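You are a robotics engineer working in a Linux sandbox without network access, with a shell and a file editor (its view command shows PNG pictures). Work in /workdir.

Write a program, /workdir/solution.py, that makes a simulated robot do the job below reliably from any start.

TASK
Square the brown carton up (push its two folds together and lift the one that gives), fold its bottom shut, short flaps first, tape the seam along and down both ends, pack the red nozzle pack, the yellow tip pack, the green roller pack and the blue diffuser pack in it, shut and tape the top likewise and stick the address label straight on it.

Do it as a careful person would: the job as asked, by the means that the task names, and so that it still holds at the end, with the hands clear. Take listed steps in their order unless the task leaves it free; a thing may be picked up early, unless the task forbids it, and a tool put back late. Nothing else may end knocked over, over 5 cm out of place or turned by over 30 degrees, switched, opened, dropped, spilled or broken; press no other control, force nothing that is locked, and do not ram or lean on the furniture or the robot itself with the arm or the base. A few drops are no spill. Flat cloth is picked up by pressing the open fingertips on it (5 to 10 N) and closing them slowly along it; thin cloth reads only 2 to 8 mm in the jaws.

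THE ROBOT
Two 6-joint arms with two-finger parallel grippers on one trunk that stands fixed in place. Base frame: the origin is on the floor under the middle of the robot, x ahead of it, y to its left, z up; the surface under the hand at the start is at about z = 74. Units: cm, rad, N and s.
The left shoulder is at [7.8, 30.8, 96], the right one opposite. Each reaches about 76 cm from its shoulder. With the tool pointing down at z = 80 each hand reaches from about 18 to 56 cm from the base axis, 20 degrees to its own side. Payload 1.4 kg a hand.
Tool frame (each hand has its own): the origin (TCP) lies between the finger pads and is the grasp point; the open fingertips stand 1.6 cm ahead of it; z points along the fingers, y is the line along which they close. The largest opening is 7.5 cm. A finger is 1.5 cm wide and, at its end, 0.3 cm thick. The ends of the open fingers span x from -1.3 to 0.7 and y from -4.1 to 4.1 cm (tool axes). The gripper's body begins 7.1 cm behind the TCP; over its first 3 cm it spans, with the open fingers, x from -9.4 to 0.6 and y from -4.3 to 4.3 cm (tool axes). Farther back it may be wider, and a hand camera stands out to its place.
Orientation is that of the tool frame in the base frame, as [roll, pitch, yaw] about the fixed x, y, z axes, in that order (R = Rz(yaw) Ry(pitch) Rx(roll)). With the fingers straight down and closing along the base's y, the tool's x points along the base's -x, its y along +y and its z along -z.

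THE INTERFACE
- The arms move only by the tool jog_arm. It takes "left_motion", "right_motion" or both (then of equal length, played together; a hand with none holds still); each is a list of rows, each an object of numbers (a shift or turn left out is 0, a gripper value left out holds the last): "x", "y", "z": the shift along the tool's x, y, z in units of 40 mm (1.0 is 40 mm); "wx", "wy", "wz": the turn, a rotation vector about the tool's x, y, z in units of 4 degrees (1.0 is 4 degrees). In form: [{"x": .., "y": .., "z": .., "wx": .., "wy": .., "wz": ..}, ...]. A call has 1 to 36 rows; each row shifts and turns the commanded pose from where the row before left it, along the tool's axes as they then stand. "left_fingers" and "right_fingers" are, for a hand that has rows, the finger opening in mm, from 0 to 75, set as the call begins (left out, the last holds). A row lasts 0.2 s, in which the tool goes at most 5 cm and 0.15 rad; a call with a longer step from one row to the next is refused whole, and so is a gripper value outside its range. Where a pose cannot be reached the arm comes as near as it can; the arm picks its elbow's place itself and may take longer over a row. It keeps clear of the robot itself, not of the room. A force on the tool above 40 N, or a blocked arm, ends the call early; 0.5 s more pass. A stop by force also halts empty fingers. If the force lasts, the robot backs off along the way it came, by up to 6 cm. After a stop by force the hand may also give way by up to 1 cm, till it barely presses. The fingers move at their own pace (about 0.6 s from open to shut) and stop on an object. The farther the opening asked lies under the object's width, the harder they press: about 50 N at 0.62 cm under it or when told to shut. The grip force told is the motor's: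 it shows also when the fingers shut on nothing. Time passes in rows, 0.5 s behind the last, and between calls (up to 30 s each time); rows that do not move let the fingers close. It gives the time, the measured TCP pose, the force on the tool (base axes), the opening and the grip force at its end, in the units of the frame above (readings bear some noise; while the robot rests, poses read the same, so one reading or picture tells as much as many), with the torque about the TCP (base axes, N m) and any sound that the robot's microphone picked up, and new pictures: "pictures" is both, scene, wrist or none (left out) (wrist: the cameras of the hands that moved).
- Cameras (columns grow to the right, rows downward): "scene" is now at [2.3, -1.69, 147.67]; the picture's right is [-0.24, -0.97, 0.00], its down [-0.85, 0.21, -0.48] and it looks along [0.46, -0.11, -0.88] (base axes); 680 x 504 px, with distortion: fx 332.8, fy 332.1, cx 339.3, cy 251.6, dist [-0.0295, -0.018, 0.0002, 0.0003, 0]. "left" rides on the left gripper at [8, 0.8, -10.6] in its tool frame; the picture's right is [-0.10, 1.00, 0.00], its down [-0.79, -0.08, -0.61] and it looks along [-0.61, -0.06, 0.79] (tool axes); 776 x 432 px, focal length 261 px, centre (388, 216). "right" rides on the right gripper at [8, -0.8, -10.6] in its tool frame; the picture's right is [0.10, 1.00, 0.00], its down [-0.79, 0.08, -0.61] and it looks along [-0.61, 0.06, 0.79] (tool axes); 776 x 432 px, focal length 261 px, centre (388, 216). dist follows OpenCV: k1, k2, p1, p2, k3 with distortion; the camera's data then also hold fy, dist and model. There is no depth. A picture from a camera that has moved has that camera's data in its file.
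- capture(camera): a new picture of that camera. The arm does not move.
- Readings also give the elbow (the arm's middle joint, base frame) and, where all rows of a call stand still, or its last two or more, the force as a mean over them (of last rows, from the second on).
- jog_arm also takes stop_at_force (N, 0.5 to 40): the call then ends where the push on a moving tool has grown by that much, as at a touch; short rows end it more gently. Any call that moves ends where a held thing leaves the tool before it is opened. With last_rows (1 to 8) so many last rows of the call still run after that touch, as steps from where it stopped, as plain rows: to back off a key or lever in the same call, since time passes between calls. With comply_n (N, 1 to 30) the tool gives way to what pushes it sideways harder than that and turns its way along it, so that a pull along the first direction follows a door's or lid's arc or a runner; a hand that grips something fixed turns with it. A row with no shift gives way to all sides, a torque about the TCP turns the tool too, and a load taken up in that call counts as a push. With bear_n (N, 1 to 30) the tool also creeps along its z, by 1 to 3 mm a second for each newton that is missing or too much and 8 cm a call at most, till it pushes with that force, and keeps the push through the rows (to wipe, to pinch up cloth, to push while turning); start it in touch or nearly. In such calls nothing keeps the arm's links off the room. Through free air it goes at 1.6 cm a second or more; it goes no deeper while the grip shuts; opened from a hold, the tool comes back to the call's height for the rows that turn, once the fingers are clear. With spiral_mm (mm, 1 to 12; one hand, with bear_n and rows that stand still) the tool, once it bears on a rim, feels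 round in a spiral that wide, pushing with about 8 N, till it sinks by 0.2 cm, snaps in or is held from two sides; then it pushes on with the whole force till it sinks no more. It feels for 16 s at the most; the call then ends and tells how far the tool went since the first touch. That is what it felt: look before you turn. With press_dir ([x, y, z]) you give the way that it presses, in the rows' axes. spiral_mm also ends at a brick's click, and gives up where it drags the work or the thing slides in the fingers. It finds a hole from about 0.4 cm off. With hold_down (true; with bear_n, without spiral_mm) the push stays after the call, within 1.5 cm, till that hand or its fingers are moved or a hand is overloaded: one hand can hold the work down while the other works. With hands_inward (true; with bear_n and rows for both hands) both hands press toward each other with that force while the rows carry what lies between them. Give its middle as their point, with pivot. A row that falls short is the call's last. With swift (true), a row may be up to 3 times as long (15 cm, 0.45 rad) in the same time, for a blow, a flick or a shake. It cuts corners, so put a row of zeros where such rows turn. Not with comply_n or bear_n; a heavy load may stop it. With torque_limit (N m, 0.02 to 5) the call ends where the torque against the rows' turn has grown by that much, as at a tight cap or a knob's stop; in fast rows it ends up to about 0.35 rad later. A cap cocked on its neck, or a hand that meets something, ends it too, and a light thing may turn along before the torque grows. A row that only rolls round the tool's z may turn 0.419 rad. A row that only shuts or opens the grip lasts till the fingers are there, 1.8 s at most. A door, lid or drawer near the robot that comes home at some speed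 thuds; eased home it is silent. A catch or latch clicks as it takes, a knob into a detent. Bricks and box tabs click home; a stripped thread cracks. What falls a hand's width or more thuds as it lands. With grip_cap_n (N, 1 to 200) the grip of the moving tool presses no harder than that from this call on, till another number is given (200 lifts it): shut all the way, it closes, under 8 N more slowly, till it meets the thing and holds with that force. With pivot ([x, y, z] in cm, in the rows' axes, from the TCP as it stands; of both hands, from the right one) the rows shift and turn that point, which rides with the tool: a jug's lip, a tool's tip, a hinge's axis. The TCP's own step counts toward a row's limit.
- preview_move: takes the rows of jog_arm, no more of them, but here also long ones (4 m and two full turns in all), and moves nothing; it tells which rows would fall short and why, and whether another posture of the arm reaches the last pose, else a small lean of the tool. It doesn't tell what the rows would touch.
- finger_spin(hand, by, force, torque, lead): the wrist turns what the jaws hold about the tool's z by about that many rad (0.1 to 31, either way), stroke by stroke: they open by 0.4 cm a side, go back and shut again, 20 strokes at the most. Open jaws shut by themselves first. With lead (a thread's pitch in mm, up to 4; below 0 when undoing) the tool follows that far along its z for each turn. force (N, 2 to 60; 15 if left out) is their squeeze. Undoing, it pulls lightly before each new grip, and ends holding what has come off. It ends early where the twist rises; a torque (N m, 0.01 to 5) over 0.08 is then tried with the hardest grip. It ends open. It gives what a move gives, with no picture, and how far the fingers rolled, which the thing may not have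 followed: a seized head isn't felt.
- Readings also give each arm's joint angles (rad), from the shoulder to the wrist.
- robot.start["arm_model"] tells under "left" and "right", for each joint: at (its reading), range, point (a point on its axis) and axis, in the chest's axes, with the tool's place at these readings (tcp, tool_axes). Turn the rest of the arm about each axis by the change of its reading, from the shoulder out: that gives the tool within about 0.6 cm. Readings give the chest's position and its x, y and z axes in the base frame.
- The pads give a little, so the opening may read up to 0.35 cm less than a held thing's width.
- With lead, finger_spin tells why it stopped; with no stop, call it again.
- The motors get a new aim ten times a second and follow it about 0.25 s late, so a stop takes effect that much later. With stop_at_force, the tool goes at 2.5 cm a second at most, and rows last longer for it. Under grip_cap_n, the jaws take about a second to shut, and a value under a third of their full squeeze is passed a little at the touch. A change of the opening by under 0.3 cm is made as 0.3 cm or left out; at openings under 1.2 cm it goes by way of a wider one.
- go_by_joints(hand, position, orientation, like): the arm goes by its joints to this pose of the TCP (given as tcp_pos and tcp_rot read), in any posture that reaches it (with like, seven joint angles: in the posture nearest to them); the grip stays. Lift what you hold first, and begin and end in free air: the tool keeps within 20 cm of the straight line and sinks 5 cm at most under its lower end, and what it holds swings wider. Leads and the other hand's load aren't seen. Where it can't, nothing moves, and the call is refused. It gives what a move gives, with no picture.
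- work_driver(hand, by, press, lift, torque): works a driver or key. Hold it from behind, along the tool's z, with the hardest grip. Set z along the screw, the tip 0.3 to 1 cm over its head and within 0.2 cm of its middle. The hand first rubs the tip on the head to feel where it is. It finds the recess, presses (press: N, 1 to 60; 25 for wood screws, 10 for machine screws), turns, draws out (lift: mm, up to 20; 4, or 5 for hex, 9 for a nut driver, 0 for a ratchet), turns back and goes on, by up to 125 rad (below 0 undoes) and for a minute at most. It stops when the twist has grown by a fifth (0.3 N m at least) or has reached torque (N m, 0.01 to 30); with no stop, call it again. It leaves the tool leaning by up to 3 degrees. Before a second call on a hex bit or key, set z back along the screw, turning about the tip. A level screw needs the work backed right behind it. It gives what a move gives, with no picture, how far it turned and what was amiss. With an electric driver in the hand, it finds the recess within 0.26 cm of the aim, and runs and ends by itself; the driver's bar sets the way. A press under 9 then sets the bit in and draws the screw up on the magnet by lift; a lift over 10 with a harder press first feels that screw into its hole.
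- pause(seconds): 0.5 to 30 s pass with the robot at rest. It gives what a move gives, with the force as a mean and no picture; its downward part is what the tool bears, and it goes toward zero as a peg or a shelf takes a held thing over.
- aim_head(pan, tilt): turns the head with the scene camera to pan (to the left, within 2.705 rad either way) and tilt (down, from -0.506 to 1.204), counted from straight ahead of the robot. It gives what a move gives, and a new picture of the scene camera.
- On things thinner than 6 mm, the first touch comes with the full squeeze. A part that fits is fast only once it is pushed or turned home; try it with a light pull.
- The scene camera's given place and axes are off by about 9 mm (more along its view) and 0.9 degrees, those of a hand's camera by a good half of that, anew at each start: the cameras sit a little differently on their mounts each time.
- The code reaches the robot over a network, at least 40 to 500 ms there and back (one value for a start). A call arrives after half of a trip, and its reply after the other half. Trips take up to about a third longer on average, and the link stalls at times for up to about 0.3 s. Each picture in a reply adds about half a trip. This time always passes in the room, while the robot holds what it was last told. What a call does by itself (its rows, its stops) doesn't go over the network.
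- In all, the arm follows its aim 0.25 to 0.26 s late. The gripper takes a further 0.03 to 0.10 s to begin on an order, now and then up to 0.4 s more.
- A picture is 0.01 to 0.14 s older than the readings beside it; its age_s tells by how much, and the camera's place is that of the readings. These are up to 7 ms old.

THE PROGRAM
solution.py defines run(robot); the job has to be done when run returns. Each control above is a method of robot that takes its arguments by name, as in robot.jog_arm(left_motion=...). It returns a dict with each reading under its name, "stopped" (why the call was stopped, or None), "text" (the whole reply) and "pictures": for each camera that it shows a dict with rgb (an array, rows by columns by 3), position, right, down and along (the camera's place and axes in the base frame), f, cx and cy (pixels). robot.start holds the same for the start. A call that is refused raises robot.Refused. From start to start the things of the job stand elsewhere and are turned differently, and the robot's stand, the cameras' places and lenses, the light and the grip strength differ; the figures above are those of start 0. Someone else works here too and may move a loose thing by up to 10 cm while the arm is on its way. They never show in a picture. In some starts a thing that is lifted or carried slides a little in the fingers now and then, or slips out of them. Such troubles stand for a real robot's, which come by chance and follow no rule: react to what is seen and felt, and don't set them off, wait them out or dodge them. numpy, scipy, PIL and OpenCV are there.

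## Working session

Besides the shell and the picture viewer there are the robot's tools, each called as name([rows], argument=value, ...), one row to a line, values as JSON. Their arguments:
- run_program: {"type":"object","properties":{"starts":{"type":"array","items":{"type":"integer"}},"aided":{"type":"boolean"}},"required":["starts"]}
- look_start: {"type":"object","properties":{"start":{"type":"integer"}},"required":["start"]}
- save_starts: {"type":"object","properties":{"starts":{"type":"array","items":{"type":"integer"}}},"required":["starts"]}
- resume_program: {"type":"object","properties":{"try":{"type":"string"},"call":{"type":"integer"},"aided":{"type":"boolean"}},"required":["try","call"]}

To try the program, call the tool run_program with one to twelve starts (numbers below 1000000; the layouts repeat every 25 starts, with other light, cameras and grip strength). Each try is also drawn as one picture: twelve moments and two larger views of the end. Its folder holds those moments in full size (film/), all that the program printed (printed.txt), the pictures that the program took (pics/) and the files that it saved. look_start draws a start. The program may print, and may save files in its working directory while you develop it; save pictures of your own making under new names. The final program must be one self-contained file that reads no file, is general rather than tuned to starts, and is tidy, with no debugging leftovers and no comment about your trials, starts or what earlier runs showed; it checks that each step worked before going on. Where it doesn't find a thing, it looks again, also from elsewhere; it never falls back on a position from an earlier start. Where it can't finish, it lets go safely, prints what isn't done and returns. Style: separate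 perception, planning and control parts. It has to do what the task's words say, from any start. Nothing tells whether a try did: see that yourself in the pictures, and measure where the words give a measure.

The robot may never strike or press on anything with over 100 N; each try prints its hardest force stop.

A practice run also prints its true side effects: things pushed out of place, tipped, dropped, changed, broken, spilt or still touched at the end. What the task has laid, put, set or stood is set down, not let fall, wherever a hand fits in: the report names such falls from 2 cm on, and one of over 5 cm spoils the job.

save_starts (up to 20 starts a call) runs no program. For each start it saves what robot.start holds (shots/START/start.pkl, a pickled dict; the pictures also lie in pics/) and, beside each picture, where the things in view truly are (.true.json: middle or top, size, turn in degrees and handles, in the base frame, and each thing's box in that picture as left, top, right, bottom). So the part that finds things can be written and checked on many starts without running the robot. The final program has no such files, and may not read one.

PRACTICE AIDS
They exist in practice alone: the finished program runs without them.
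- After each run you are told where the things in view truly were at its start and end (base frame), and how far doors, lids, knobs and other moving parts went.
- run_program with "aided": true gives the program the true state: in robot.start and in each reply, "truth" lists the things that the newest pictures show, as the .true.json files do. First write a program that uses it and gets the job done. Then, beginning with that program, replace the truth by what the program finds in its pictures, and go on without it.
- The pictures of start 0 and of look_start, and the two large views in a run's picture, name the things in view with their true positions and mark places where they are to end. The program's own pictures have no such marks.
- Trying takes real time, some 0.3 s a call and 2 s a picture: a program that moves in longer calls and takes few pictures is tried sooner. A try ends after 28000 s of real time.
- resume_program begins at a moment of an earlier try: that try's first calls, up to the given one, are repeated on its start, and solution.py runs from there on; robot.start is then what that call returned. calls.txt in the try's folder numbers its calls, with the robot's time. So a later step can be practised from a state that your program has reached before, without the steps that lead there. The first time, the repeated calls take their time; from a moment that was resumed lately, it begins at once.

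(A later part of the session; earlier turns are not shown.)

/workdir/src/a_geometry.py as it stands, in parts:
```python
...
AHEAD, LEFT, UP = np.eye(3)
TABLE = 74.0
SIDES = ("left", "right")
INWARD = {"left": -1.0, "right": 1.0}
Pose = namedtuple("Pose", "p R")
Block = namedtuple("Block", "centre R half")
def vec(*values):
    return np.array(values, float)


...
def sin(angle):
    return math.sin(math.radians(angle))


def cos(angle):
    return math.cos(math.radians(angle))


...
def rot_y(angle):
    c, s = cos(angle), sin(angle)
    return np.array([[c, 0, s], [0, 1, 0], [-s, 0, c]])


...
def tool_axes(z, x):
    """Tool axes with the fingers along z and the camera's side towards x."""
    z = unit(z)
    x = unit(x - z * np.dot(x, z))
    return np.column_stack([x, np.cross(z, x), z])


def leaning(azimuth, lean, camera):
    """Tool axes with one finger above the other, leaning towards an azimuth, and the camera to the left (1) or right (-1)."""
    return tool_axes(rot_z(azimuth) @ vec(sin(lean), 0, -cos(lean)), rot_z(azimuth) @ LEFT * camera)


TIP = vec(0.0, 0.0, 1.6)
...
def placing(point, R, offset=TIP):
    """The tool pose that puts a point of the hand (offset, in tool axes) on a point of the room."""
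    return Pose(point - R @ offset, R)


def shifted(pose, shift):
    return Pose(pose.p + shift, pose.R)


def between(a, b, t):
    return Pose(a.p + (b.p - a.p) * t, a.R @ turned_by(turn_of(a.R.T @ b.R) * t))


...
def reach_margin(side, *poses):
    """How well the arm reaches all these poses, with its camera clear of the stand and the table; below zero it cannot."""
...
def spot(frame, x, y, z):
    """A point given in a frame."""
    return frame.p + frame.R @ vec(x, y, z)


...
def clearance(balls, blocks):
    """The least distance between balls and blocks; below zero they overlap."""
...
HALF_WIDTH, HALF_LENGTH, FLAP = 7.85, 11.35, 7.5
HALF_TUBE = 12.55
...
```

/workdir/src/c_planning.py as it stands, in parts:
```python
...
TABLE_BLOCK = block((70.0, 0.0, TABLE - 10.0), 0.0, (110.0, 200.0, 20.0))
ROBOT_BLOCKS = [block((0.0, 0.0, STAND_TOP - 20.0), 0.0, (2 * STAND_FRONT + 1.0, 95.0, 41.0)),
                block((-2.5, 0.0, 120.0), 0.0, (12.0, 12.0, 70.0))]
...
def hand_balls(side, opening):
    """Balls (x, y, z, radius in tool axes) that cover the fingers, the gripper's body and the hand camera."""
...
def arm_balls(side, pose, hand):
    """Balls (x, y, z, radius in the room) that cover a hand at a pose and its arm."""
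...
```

View /workdir/v/m.png

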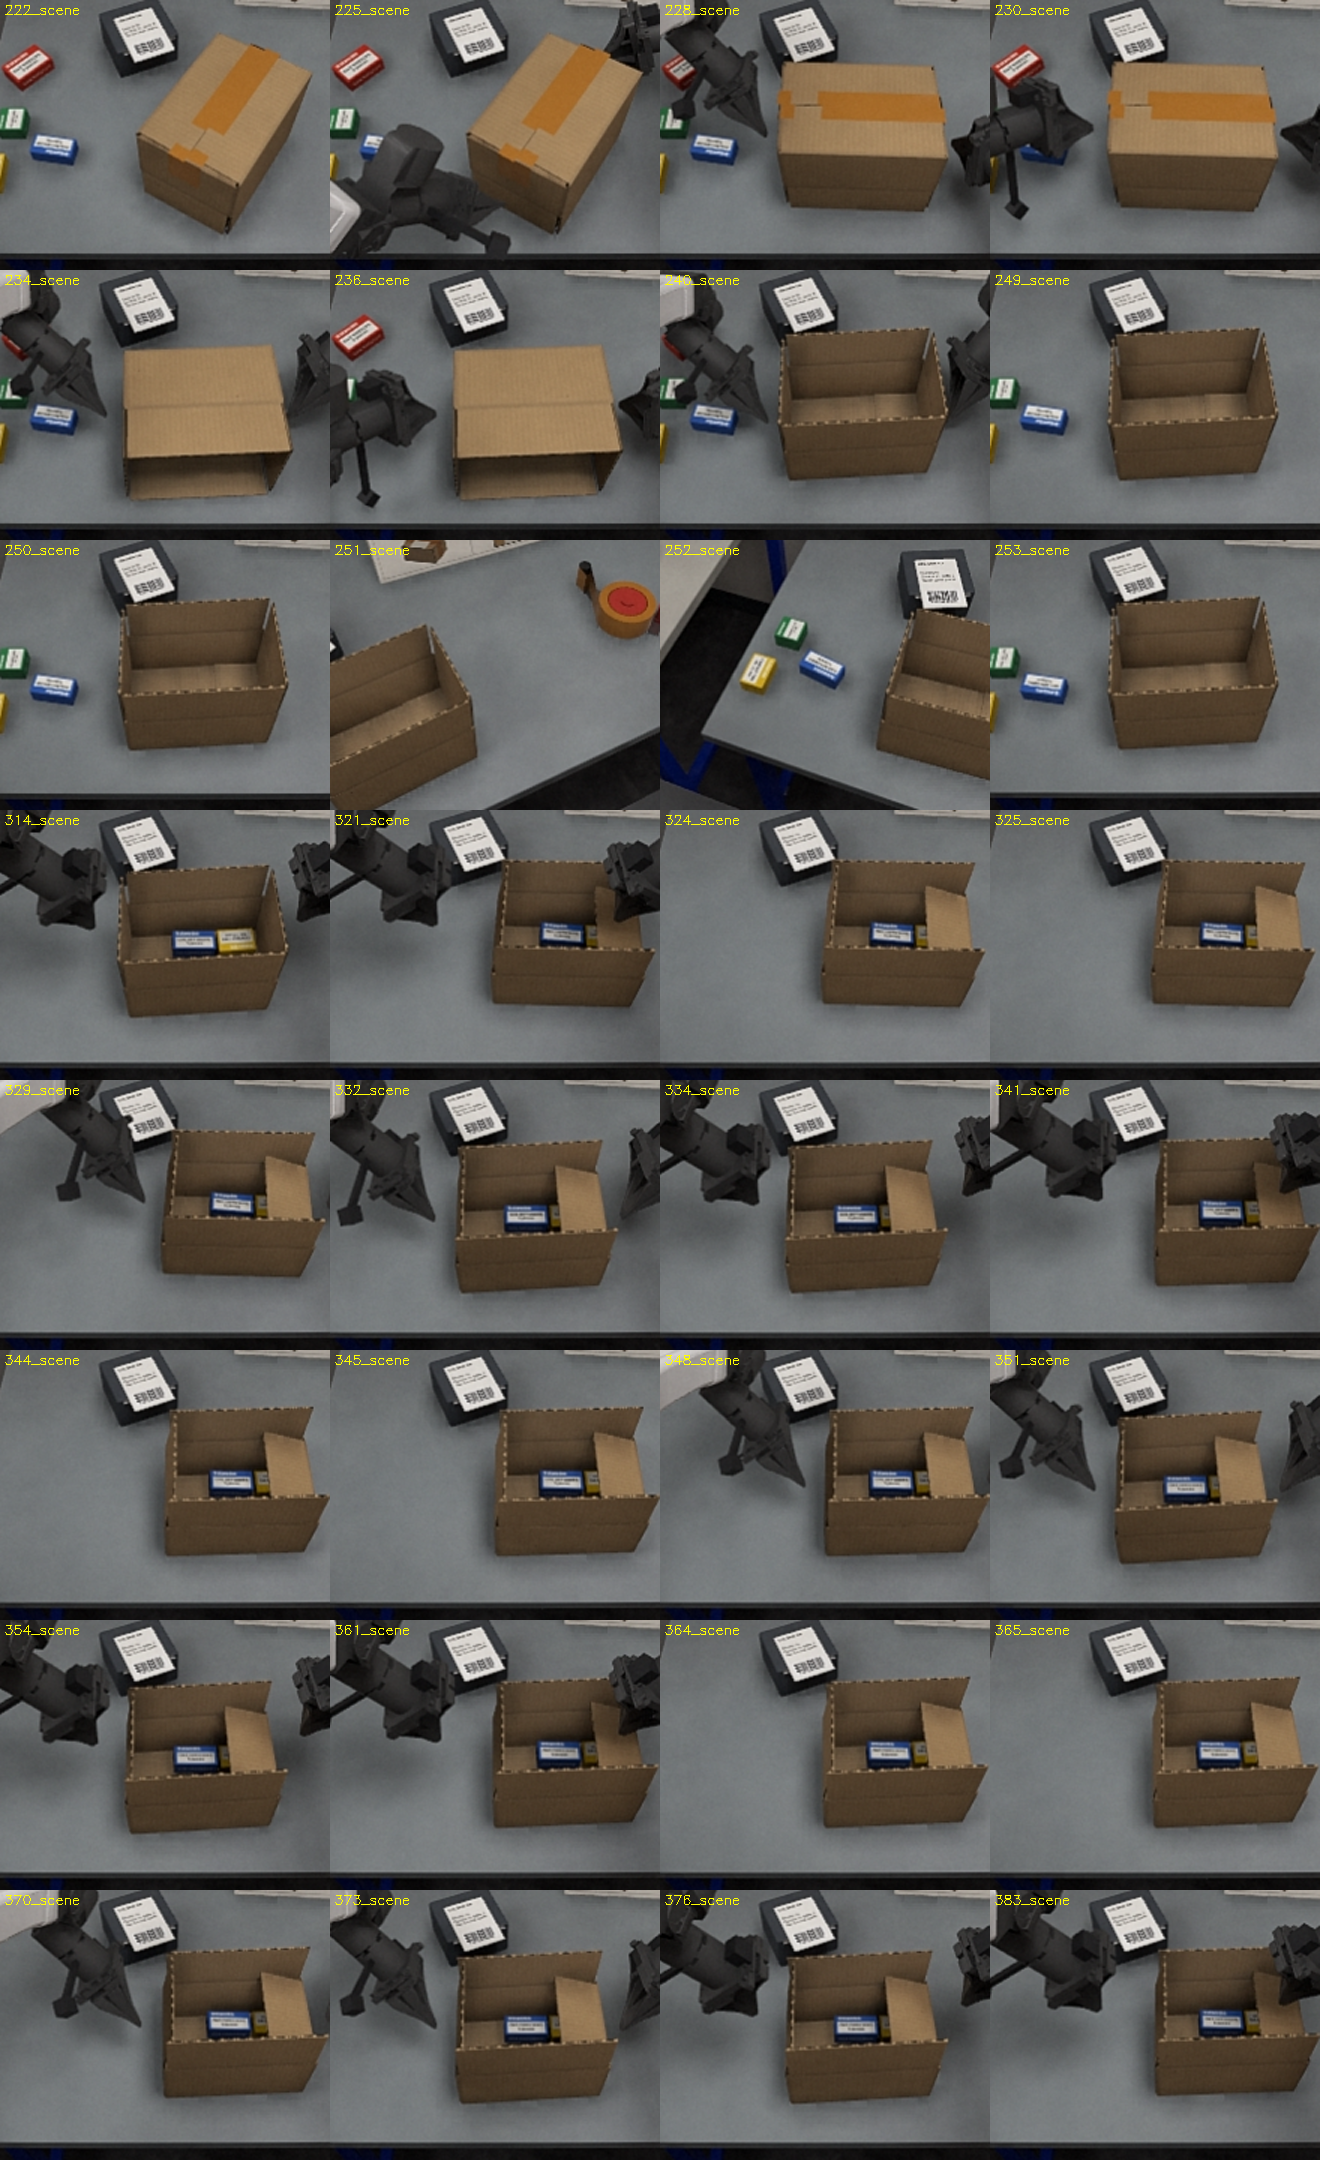

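```bash
cd /workdir; for s in 12 5 24; do echo "== $s"; grep -n "" runs/083_start$s/trace.txt | awk '/STEP 2/{f=1} f' | grep -v "PIC$" | sed -e 's/^[0-9]*://; s/move<//; s/<roll_box<stand_bottom_up//; s/<fold//g' | grep -v "find_\(gun\|label\|pack\)\|settle\|travel" | head -13 | cut -c1-190; done; grep "squeeze_along<roll\|roll_box" runs/083_start{1,9}/trace.txt | grep -v PIC | cut -c1-200 | head -8; grep -n "def squeeze_along" -A16 src_bak1/e_job.py | cut -c1-170
```

```text
== 12
=== STEP 2 standing it bottom up at call 49
--- attempt stand_bottom_up at call 49
    find_carton  [ 42.6 -10.4   0.8  91.9] misfit 0.02 seen 0.97
    find_carton  [ 42.6 -10.2   1.2  91.3] misfit 0.01 seen 0.97
#54 141 squeeze_along L[38.4 2. 83. ] F[-1 7 1] g0.0 R[38.7 -22.5 82.9] F[1 -6 -1] g0.0 | C=[42.6 -8.4 74.4],-89,t1 | th=76
#55 149 squeeze_along L[42.9 8. 91.6] F[-1 0 1] g0.0 R[43.2 -13.7 91.8] F[-5 1 -1] g0.0 | C=[43.1 -2.6 74.2],-89,t0
#56 150 squeeze_along L[44.2 8.6 90.6] F[-4 0 0] g0.0 R[44.3 -14.5 90.9] F[-3 0 1] g0.0
#57 152 squeeze_along L[44.3 12.3 90. ] F[1 0 0] g0.0 R[44.4 -18.1 90.6] F[2 0 -1] g0.0
    find_carton  [39.2 -5.  -1.1 15.6  7.3 -0.3 37.1] misfit 0.04 seen 0.96
    top_face  plain
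TROUBLE the box has not rolled @ roll_box < stand_bottom_up
#60 154 free_hands L[44.3 12.2 90. ] F[-1 0 0] g0.0 R[44.6 -18. 90.8] F[-5 0 -1] g0.0
    find_carton  [ 43.1 -10.3  -0.8 107.7] misfit 0.07 seen 0.95
== 5
=== STEP 2 standing it bottom up at call 48
--- attempt stand_bottom_up at call 48
    find_carton  [37.9 -3.2 -0.9 93.7] misfit 0.02 seen 0.97
    find_carton  [37.9 -3.1 -0.4 93.2] misfit 0.02 seen 0.96
#52 123 squeeze_along L[34.1 9.6 83.1] F[0 3 -1] g0.0 R[33.9 -15.2 83. ] F[-1 -4 -2] g0.0
#53 131 squeeze_along L[42. 8.2 92. ] F[-4 0 0] g0.0 R[42. -14.4 91.8] F[-5 1 0] g0.0 | C=[39. -5.1 74.2],-93,t0
#54 132 squeeze_along L[44.1 8.6 90.8] F[-8 0 0] g0.0 R[44. -14.8 91.1] F[-7 0 2] g0.0
#55 134 squeeze_along L[44.2 12.4 90.3] F[-2 -1 0] g0.0 R[43.8 -18.2 90.8] F[3 0 1] g0.0 | th=77
    find_carton  [36.2 -7.5 -3.8 29.  13.2  5.6 11.7] misfit 0.02 seen 0.96
    top_face  plain
TROUBLE the box has not rolled @ roll_box < stand_bottom_up
#58 135 free_hands L[44.2 12.1 90.5] F[4 1 -1] g0.0 R[43.6 -18. 90.9] F[2 -1 -1] g0.0
    find_carton  [38.7 -5.5 -2.1 77.5] misfit 0.01 seen 0.99
== 24
=== STEP 2 standing it bottom up at call 47
--- attempt stand_bottom_up at call 47
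    find_carton  [42.  -8.3  1.1 90.3] misfit 0.02 seen 0.95
    find_carton  [42.  -8.3  1.1 90.5] misfit 0.02 seen 0.96
#52 141 squeeze_along L[37.6 3.9 83.2] F[-3 5 0] g0.0 R[38. -20.4 82.8] F[-1 -2 -4] g0.0 | C=[41.4 -5.6 74.5],-90,t1 | th=71
#53 149 squeeze_along L[43. 8.2 91.6] F[-7 0 -1] g0.0 R[43.2 -13.5 92. ] F[2 1 0] g0.0 | C=[39.1 0.9 74.2],-39,t0 | th=76
#54 150 squeeze_along L[44. 8.7 90.9] F[-8 1 0] g0.0 R[44.3 -14.4 91. ] F[-6 1 -1] g0.0
#55 152 squeeze_along L[44.2 12.2 90.7] F[-2 0 1] g0.0 R[44.4 -18.1 90.6] F[-4 1 0] g0.0
    find_carton  [ 38.1   0.9   0.   -5.6 -13.7   8.1  16.6] misfit 0.10 seen 0.89
    top_face  plain
TROUBLE the box has not rolled @ roll_box < stand_bottom_up
#58 154 free_hands L[44.1 12.1 90.8] F[1 0 1] g0.0 R[44.5 -18. 90.9] F[0 0 0] g0.0
    find_carton  [ 40.2   0.2 -33.6  80.8] misfit 0.07 seen 0.98
runs/083_start1/trace.txt:#52 126 move<squeeze_along<roll_box<stand_bottom_up L[38.4 2.7 83.2] F[0 4 -1] g0.0 R[38.7 -21.3 83. ] F[0 -2 1] g0.0
runs/083_start1/trace.txt:#53 134 move<squeeze_along<roll_box<stand_bottom_up L[43. 8.6 91.2] F[-5 2 -1] g0.0 R[43. -14.5 91.8] F[-2 -2 0] g0.0 | th=110
runs/083_start1/trace.txt:#54 135 move<squeeze_along<roll_box<stand_bottom_up L[44.2 8.7 90.5] F[-8 0 0] g0.0 R[44. -14.7 91.1] F[-2 -1 0] g0.0
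runs/083_start1/trace.txt:#55 136 move<squeeze_along<roll_box<stand_bottom_up L[44.3 12.3 90.3] F[0 0 -1] g0.0 R[44.5 -18.1 90.6] F[5 0 0] g0.0 | th=98
289:    def squeeze_along(self, frames, holds):
290-        def hands(frame, gap, force=0.0):
291-            return {side: squeeze_pose(side, frame, holds[side], gap, force) for side in SIDES}
292-
293-        self.approach(hands(frames[0], STAND_OFF))
294-        self.arms.move(together([hands(frames[0], 0.0)] + [hands(frame, -0.4, SQUEEZE) for frame in frames]), step=1.1, turn=3.3)
295-        self.arms.move(together([hands(frames[-1], 0.0), hands(frames[-1], STAND_OFF)]), step=1.2)
296-
297-    def shift_box(self, goal, distance=2.0, angle=6.0):
298-        bench = self.bench
299-        for _ in range(4):
300-            if alike(bench.carton, goal, distance, angle):
301-                return
302-            beyond = Pose(goal.p, between(bench.carton, goal, 1.06).R)
303-            height = min(2 * bench.solid().half[2] / 2 + 1.0, 12.0)
304-            frames, holds = expect(plan_shift(bench.carton, beyond, height, bench.solid(), bench.blocks("carton")), "the box cannot be shifted")
305-            self.squeeze_along(frames, holds)
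```

```bash
cd /workdir; cat > /tmp/t.py <<'E'
import sys
for f in 'a_geometry b_perception c_planning c_poses'.split(): exec(open(f'/workdir/src/{f}.py').read())
def hand(frame,g,back=0):
    az,dip,cam,y=g
    R=leaning(az,90-dip,cam)
    return Pose(spot(frame,*(vec(-HALF_TUBE+2.5,y,HALF_WIDTH-0.2)-R@TIP-R[:,2]*back)),frame.R@R)
for side in SIDES:
  for (x,y) in ((38,-3),(40,-10),(43,-10),(46,-8),(50,-10)):
    a=Pose(vec(x,y,TABLE+HALF_WIDTH),np.eye(3)); b=Pose(vec(43,-3,TABLE+HALF_TUBE),rot_y(90))
    res=[]
    for g in itertools.product(range(-80,81,10),(0,10,20),(1,-1),(-8,-4,0,4,8)):
        frames=[shifted(between(a,b,t),UP*(4*math.sin(math.pi*t))) for t in np.linspace(0,1,5)]
        poses=[hand(f,g) for f in frames]+[hand(a,g,4),hand(b,g,4)]
        m=reach_margin(side,*poses)
        if m>0:
            h=hand_balls(side,3.0)
            c=min(clearance(arm_balls(side,p,h),ROBOT_BLOCKS) for p in poses)
            B=arm_balls(side,poses[0],h); c2=clearance(B[B[:,3]>0],[Block(a.p,a.R,vec(HALF_TUBE,HALF_LENGTH,HALF_WIDTH))])
            res.append((round(min(m,c/10,c2/5),2),round(m,2),round(c,1),round(c2,1),g))
    res.sort(reverse=True)
    print(side,x,y,len([r for r in res if r[0]>0]),[r for r in res if r[4][1]==0][:2],res[:1])
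E
python3 /tmp/t.py
```

```text
left 38 -3 3 [] [(np.float64(0.14), np.float64(0.14), np.float64(3.0), np.float64(1.6), (-80, 10, -1, 4))]
left 40 -10 6 [] [(np.float64(0.14), np.float64(0.14), np.float64(3.8), np.float64(1.6), (-80, 10, -1, 4))]
left 43 -10 7 [] [(np.float64(0.17), np.float64(0.17), np.float64(4.4), np.float64(1.3), (-70, 10, -1, 4))]
left 46 -8 8 [] [(np.float64(0.17), np.float64(0.17), np.float64(6.0), np.float64(1.3), (-70, 10, -1, 4))]
left 50 -10 8 [(np.float64(-0.28), np.float64(0.02), np.float64(1.8), np.float64(-1.4), (-60, 0, 1, -8)), (np.float64(-0.28), np.float64(0.01), np.float64(4.0), np.float64(-1.4), (-70, 0, 1, -8))] [(np.float64(0.17), np.float64(0.17), np.float64(6.0), np.float64(1.3), (-70, 10, -1, 4))]
right 38 -3 0 [] [(np.float64(-0.37), np.float64(0.01), np.float64(2.9), np.float64(-1.8), (70, 10, 1, 0))]
right 40 -10 0 [] [(np.float64(-0.37), np.float64(0.03), np.float64(3.1), np.float64(-1.8), (70, 10, 1, 0))]
right 43 -10 0 [] [(np.float64(-0.28), np.float64(0.07), np.float64(5.1), np.float64(-1.4), (80, 10, -1, 8))]
right 46 -8 1 [] [(np.float64(0.01), np.float64(0.01), np.float64(4.9), np.float64(0.4), (70, 10, -1, 8))]
right 50 -10 2 [] [(np.float64(0.07), 0.11, np.float64(6.0), np.float64(0.4), (70, 10, -1, 8))]
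```

```bash
cd /workdir; cat > /tmp/t.py <<'E'
import sys
for f in 'a_geometry b_perception c_planning c_poses'.split(): exec(open(f'/workdir/src/{f}.py').read())
def hand(side,frame,g,gap=0):
    pitch,lean,cam=g
    forward, inward = rot_y(-pitch), INWARD[side] * LEFT
    R = tool_axes(forward @ -UP * cos(lean) + inward * sin(lean), inward*cam)
    point = frame.p - frame.R @ inward * (HALF_LENGTH + gap+0.5)
    return placing(point, frame.R @ R)
for side in SIDES:
  for (x,y) in ((38,-3),(40,-10),(43,-10),(46,-8)):
   for turn in (90,75):
    a=Pose(vec(x-1,y,TABLE+HALF_WIDTH+.5),np.eye(3)); b=Pose(vec(43,-3,TABLE+HALF_TUBE+1),rot_y(turn))
    res=[]
    for g in itertools.product(range(40,100,5),(45,52,60,70),(1,-1)):
        frames=[shifted(between(a,b,t),UP*(3*math.sin(math.pi*t))) for t in np.linspace(0,1,5)]
        poses=[hand(side,f,g) for f in frames]+[hand(side,a,g,3),hand(side,b,g,3)]
        m=reach_margin(side,*poses)
        if m>0:
            h=hand_balls(side,7.5)
            c=min(clearance(arm_balls(side,p,h),ROBOT_BLOCKS+[TABLE_BLOCK]) for p in poses)
            B=arm_balls(side,poses[0],h); c2=clearance(B[B[:,3]>0],[Block(a.p+AHEAD,a.R,vec(HALF_TUBE,HALF_LENGTH,HALF_WIDTH))])
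            res.append(tuple(map(float,(round(min(m,c/10,c2/5),2),round(m,2),round(c,1),round(c2,1))))+(g,))
    res.sort(reverse=True)
    print(side,x,y,turn,len([r for r in res if r[0]>0]),res[:3])
E
python3 /tmp/t.py
```

```text
left 38 -3 90 11 [(0.13, 0.18, 1.3, 5.4, (55, 60, 1)), (0.1, 0.1, 2.3, 3.5, (55, 52, 1)), (0.08, 0.08, 1.4, 5.4, (50, 60, 1))]
left 38 -3 75 30 [(0.26, 0.26, 3.5, 1.9, (50, 45, 1)), (0.25, 0.3, 2.5, 3.5, (50, 52, 1)), (0.25, 0.25, 4.5, 5.8, (45, 70, -1))]
left 40 -10 90 13 [(0.13, 0.14, 1.3, 5.4, (55, 60, 1)), (0.11, 0.11, 2.9, 2.1, (60, 45, 1)), (0.1, 0.1, 2.3, 3.5, (55, 52, 1))]
left 40 -10 75 33 [(0.28, 0.28, 4.9, 3.8, (50, 60, -1)), (0.25, 0.25, 4.5, 5.8, (45, 70, -1)), (0.22, 0.22, 4.8, 2.1, (55, 52, -1))]
left 43 -10 90 22 [(0.18, 0.18, 2.2, 3.6, (60, 52, 1)), (0.15, 0.15, 2.9, 2.1, (60, 45, 1)), (0.13, 0.16, 1.3, 5.5, (60, 60, 1))]
left 43 -10 75 42 [(0.32, 0.32, 4.8, 2.1, (55, 52, -1)), (0.28, 0.28, 4.9, 3.8, (50, 60, -1)), (0.26, 0.26, 4.8, 5.8, (50, 70, -1))]
left 46 -8 90 29 [(0.21, 0.22, 2.1, 3.8, (65, 52, 1)), (0.21, 0.21, 2.2, 3.6, (60, 52, 1)), (0.2, 0.2, 2.7, 2.3, (65, 45, 1))]
left 46 -8 75 49 [(0.35, 0.35, 4.7, 3.8, (55, 60, -1)), (0.34, 0.34, 4.8, 2.1, (55, 52, -1)), (0.28, 0.28, 4.9, 3.8, (50, 60, -1))]
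right 38 -3 90 10 [(0.14, 0.14, 1.4, 5.5, (65, 60, 1)), (0.08, 0.13, 0.8, 7.7, (70, 70, 1)), (0.06, 0.06, 2.1, 3.8, (65, 52, 1))]
right 38 -3 75 27 [(0.23, 0.24, 2.3, 3.5, (55, 52, 1)), (0.22, 0.24, 2.2, 3.6, (60, 52, 1)), (0.22, 0.22, 3.2, 1.9, (55, 45, 1))]
right 40 -10 90 18 [(0.21, 0.24, 2.1, 3.9, (70, 52, 1)), (0.18, 0.18, 2.6, 2.6, (70, 45, 1)), (0.15, 0.15, 1.5, 5.6, (70, 60, 1))]
right 40 -10 75 33 [(0.29, 0.33, 2.9, 2.1, (60, 45, 1)), (0.27, 0.39, 2.7, 2.3, (65, 45, 1)), (0.23, 0.24, 2.3, 3.5, (55, 52, 1))]
right 43 -10 90 20 [(0.22, 0.22, 2.6, 2.6, (70, 45, 1)), (0.21, 0.24, 2.1, 3.9, (70, 52, 1)), (0.2, 0.2, 2.1, 4.1, (75, 52, 1))]
right 43 -10 75 36 [(0.29, 0.33, 2.9, 2.1, (60, 45, 1)), (0.27, 0.43, 2.7, 2.3, (65, 45, 1)), (0.25, 0.25, 2.6, 2.6, (70, 45, 1))]
right 46 -8 90 24 [(0.22, 0.22, 2.6, 2.6, (70, 45, 1)), (0.21, 0.24, 2.1, 3.9, (70, 52, 1)), (0.19, 0.19, 2.1, 4.1, (75, 52, 1))]
right 46 -8 75 43 [(0.29, 0.33, 2.9, 2.1, (60, 45, 1)), (0.27, 0.44, 2.7, 2.3, (65, 45, 1)), (0.27, 0.27, 4.6, 2.1, (60, 52, -1))]
```

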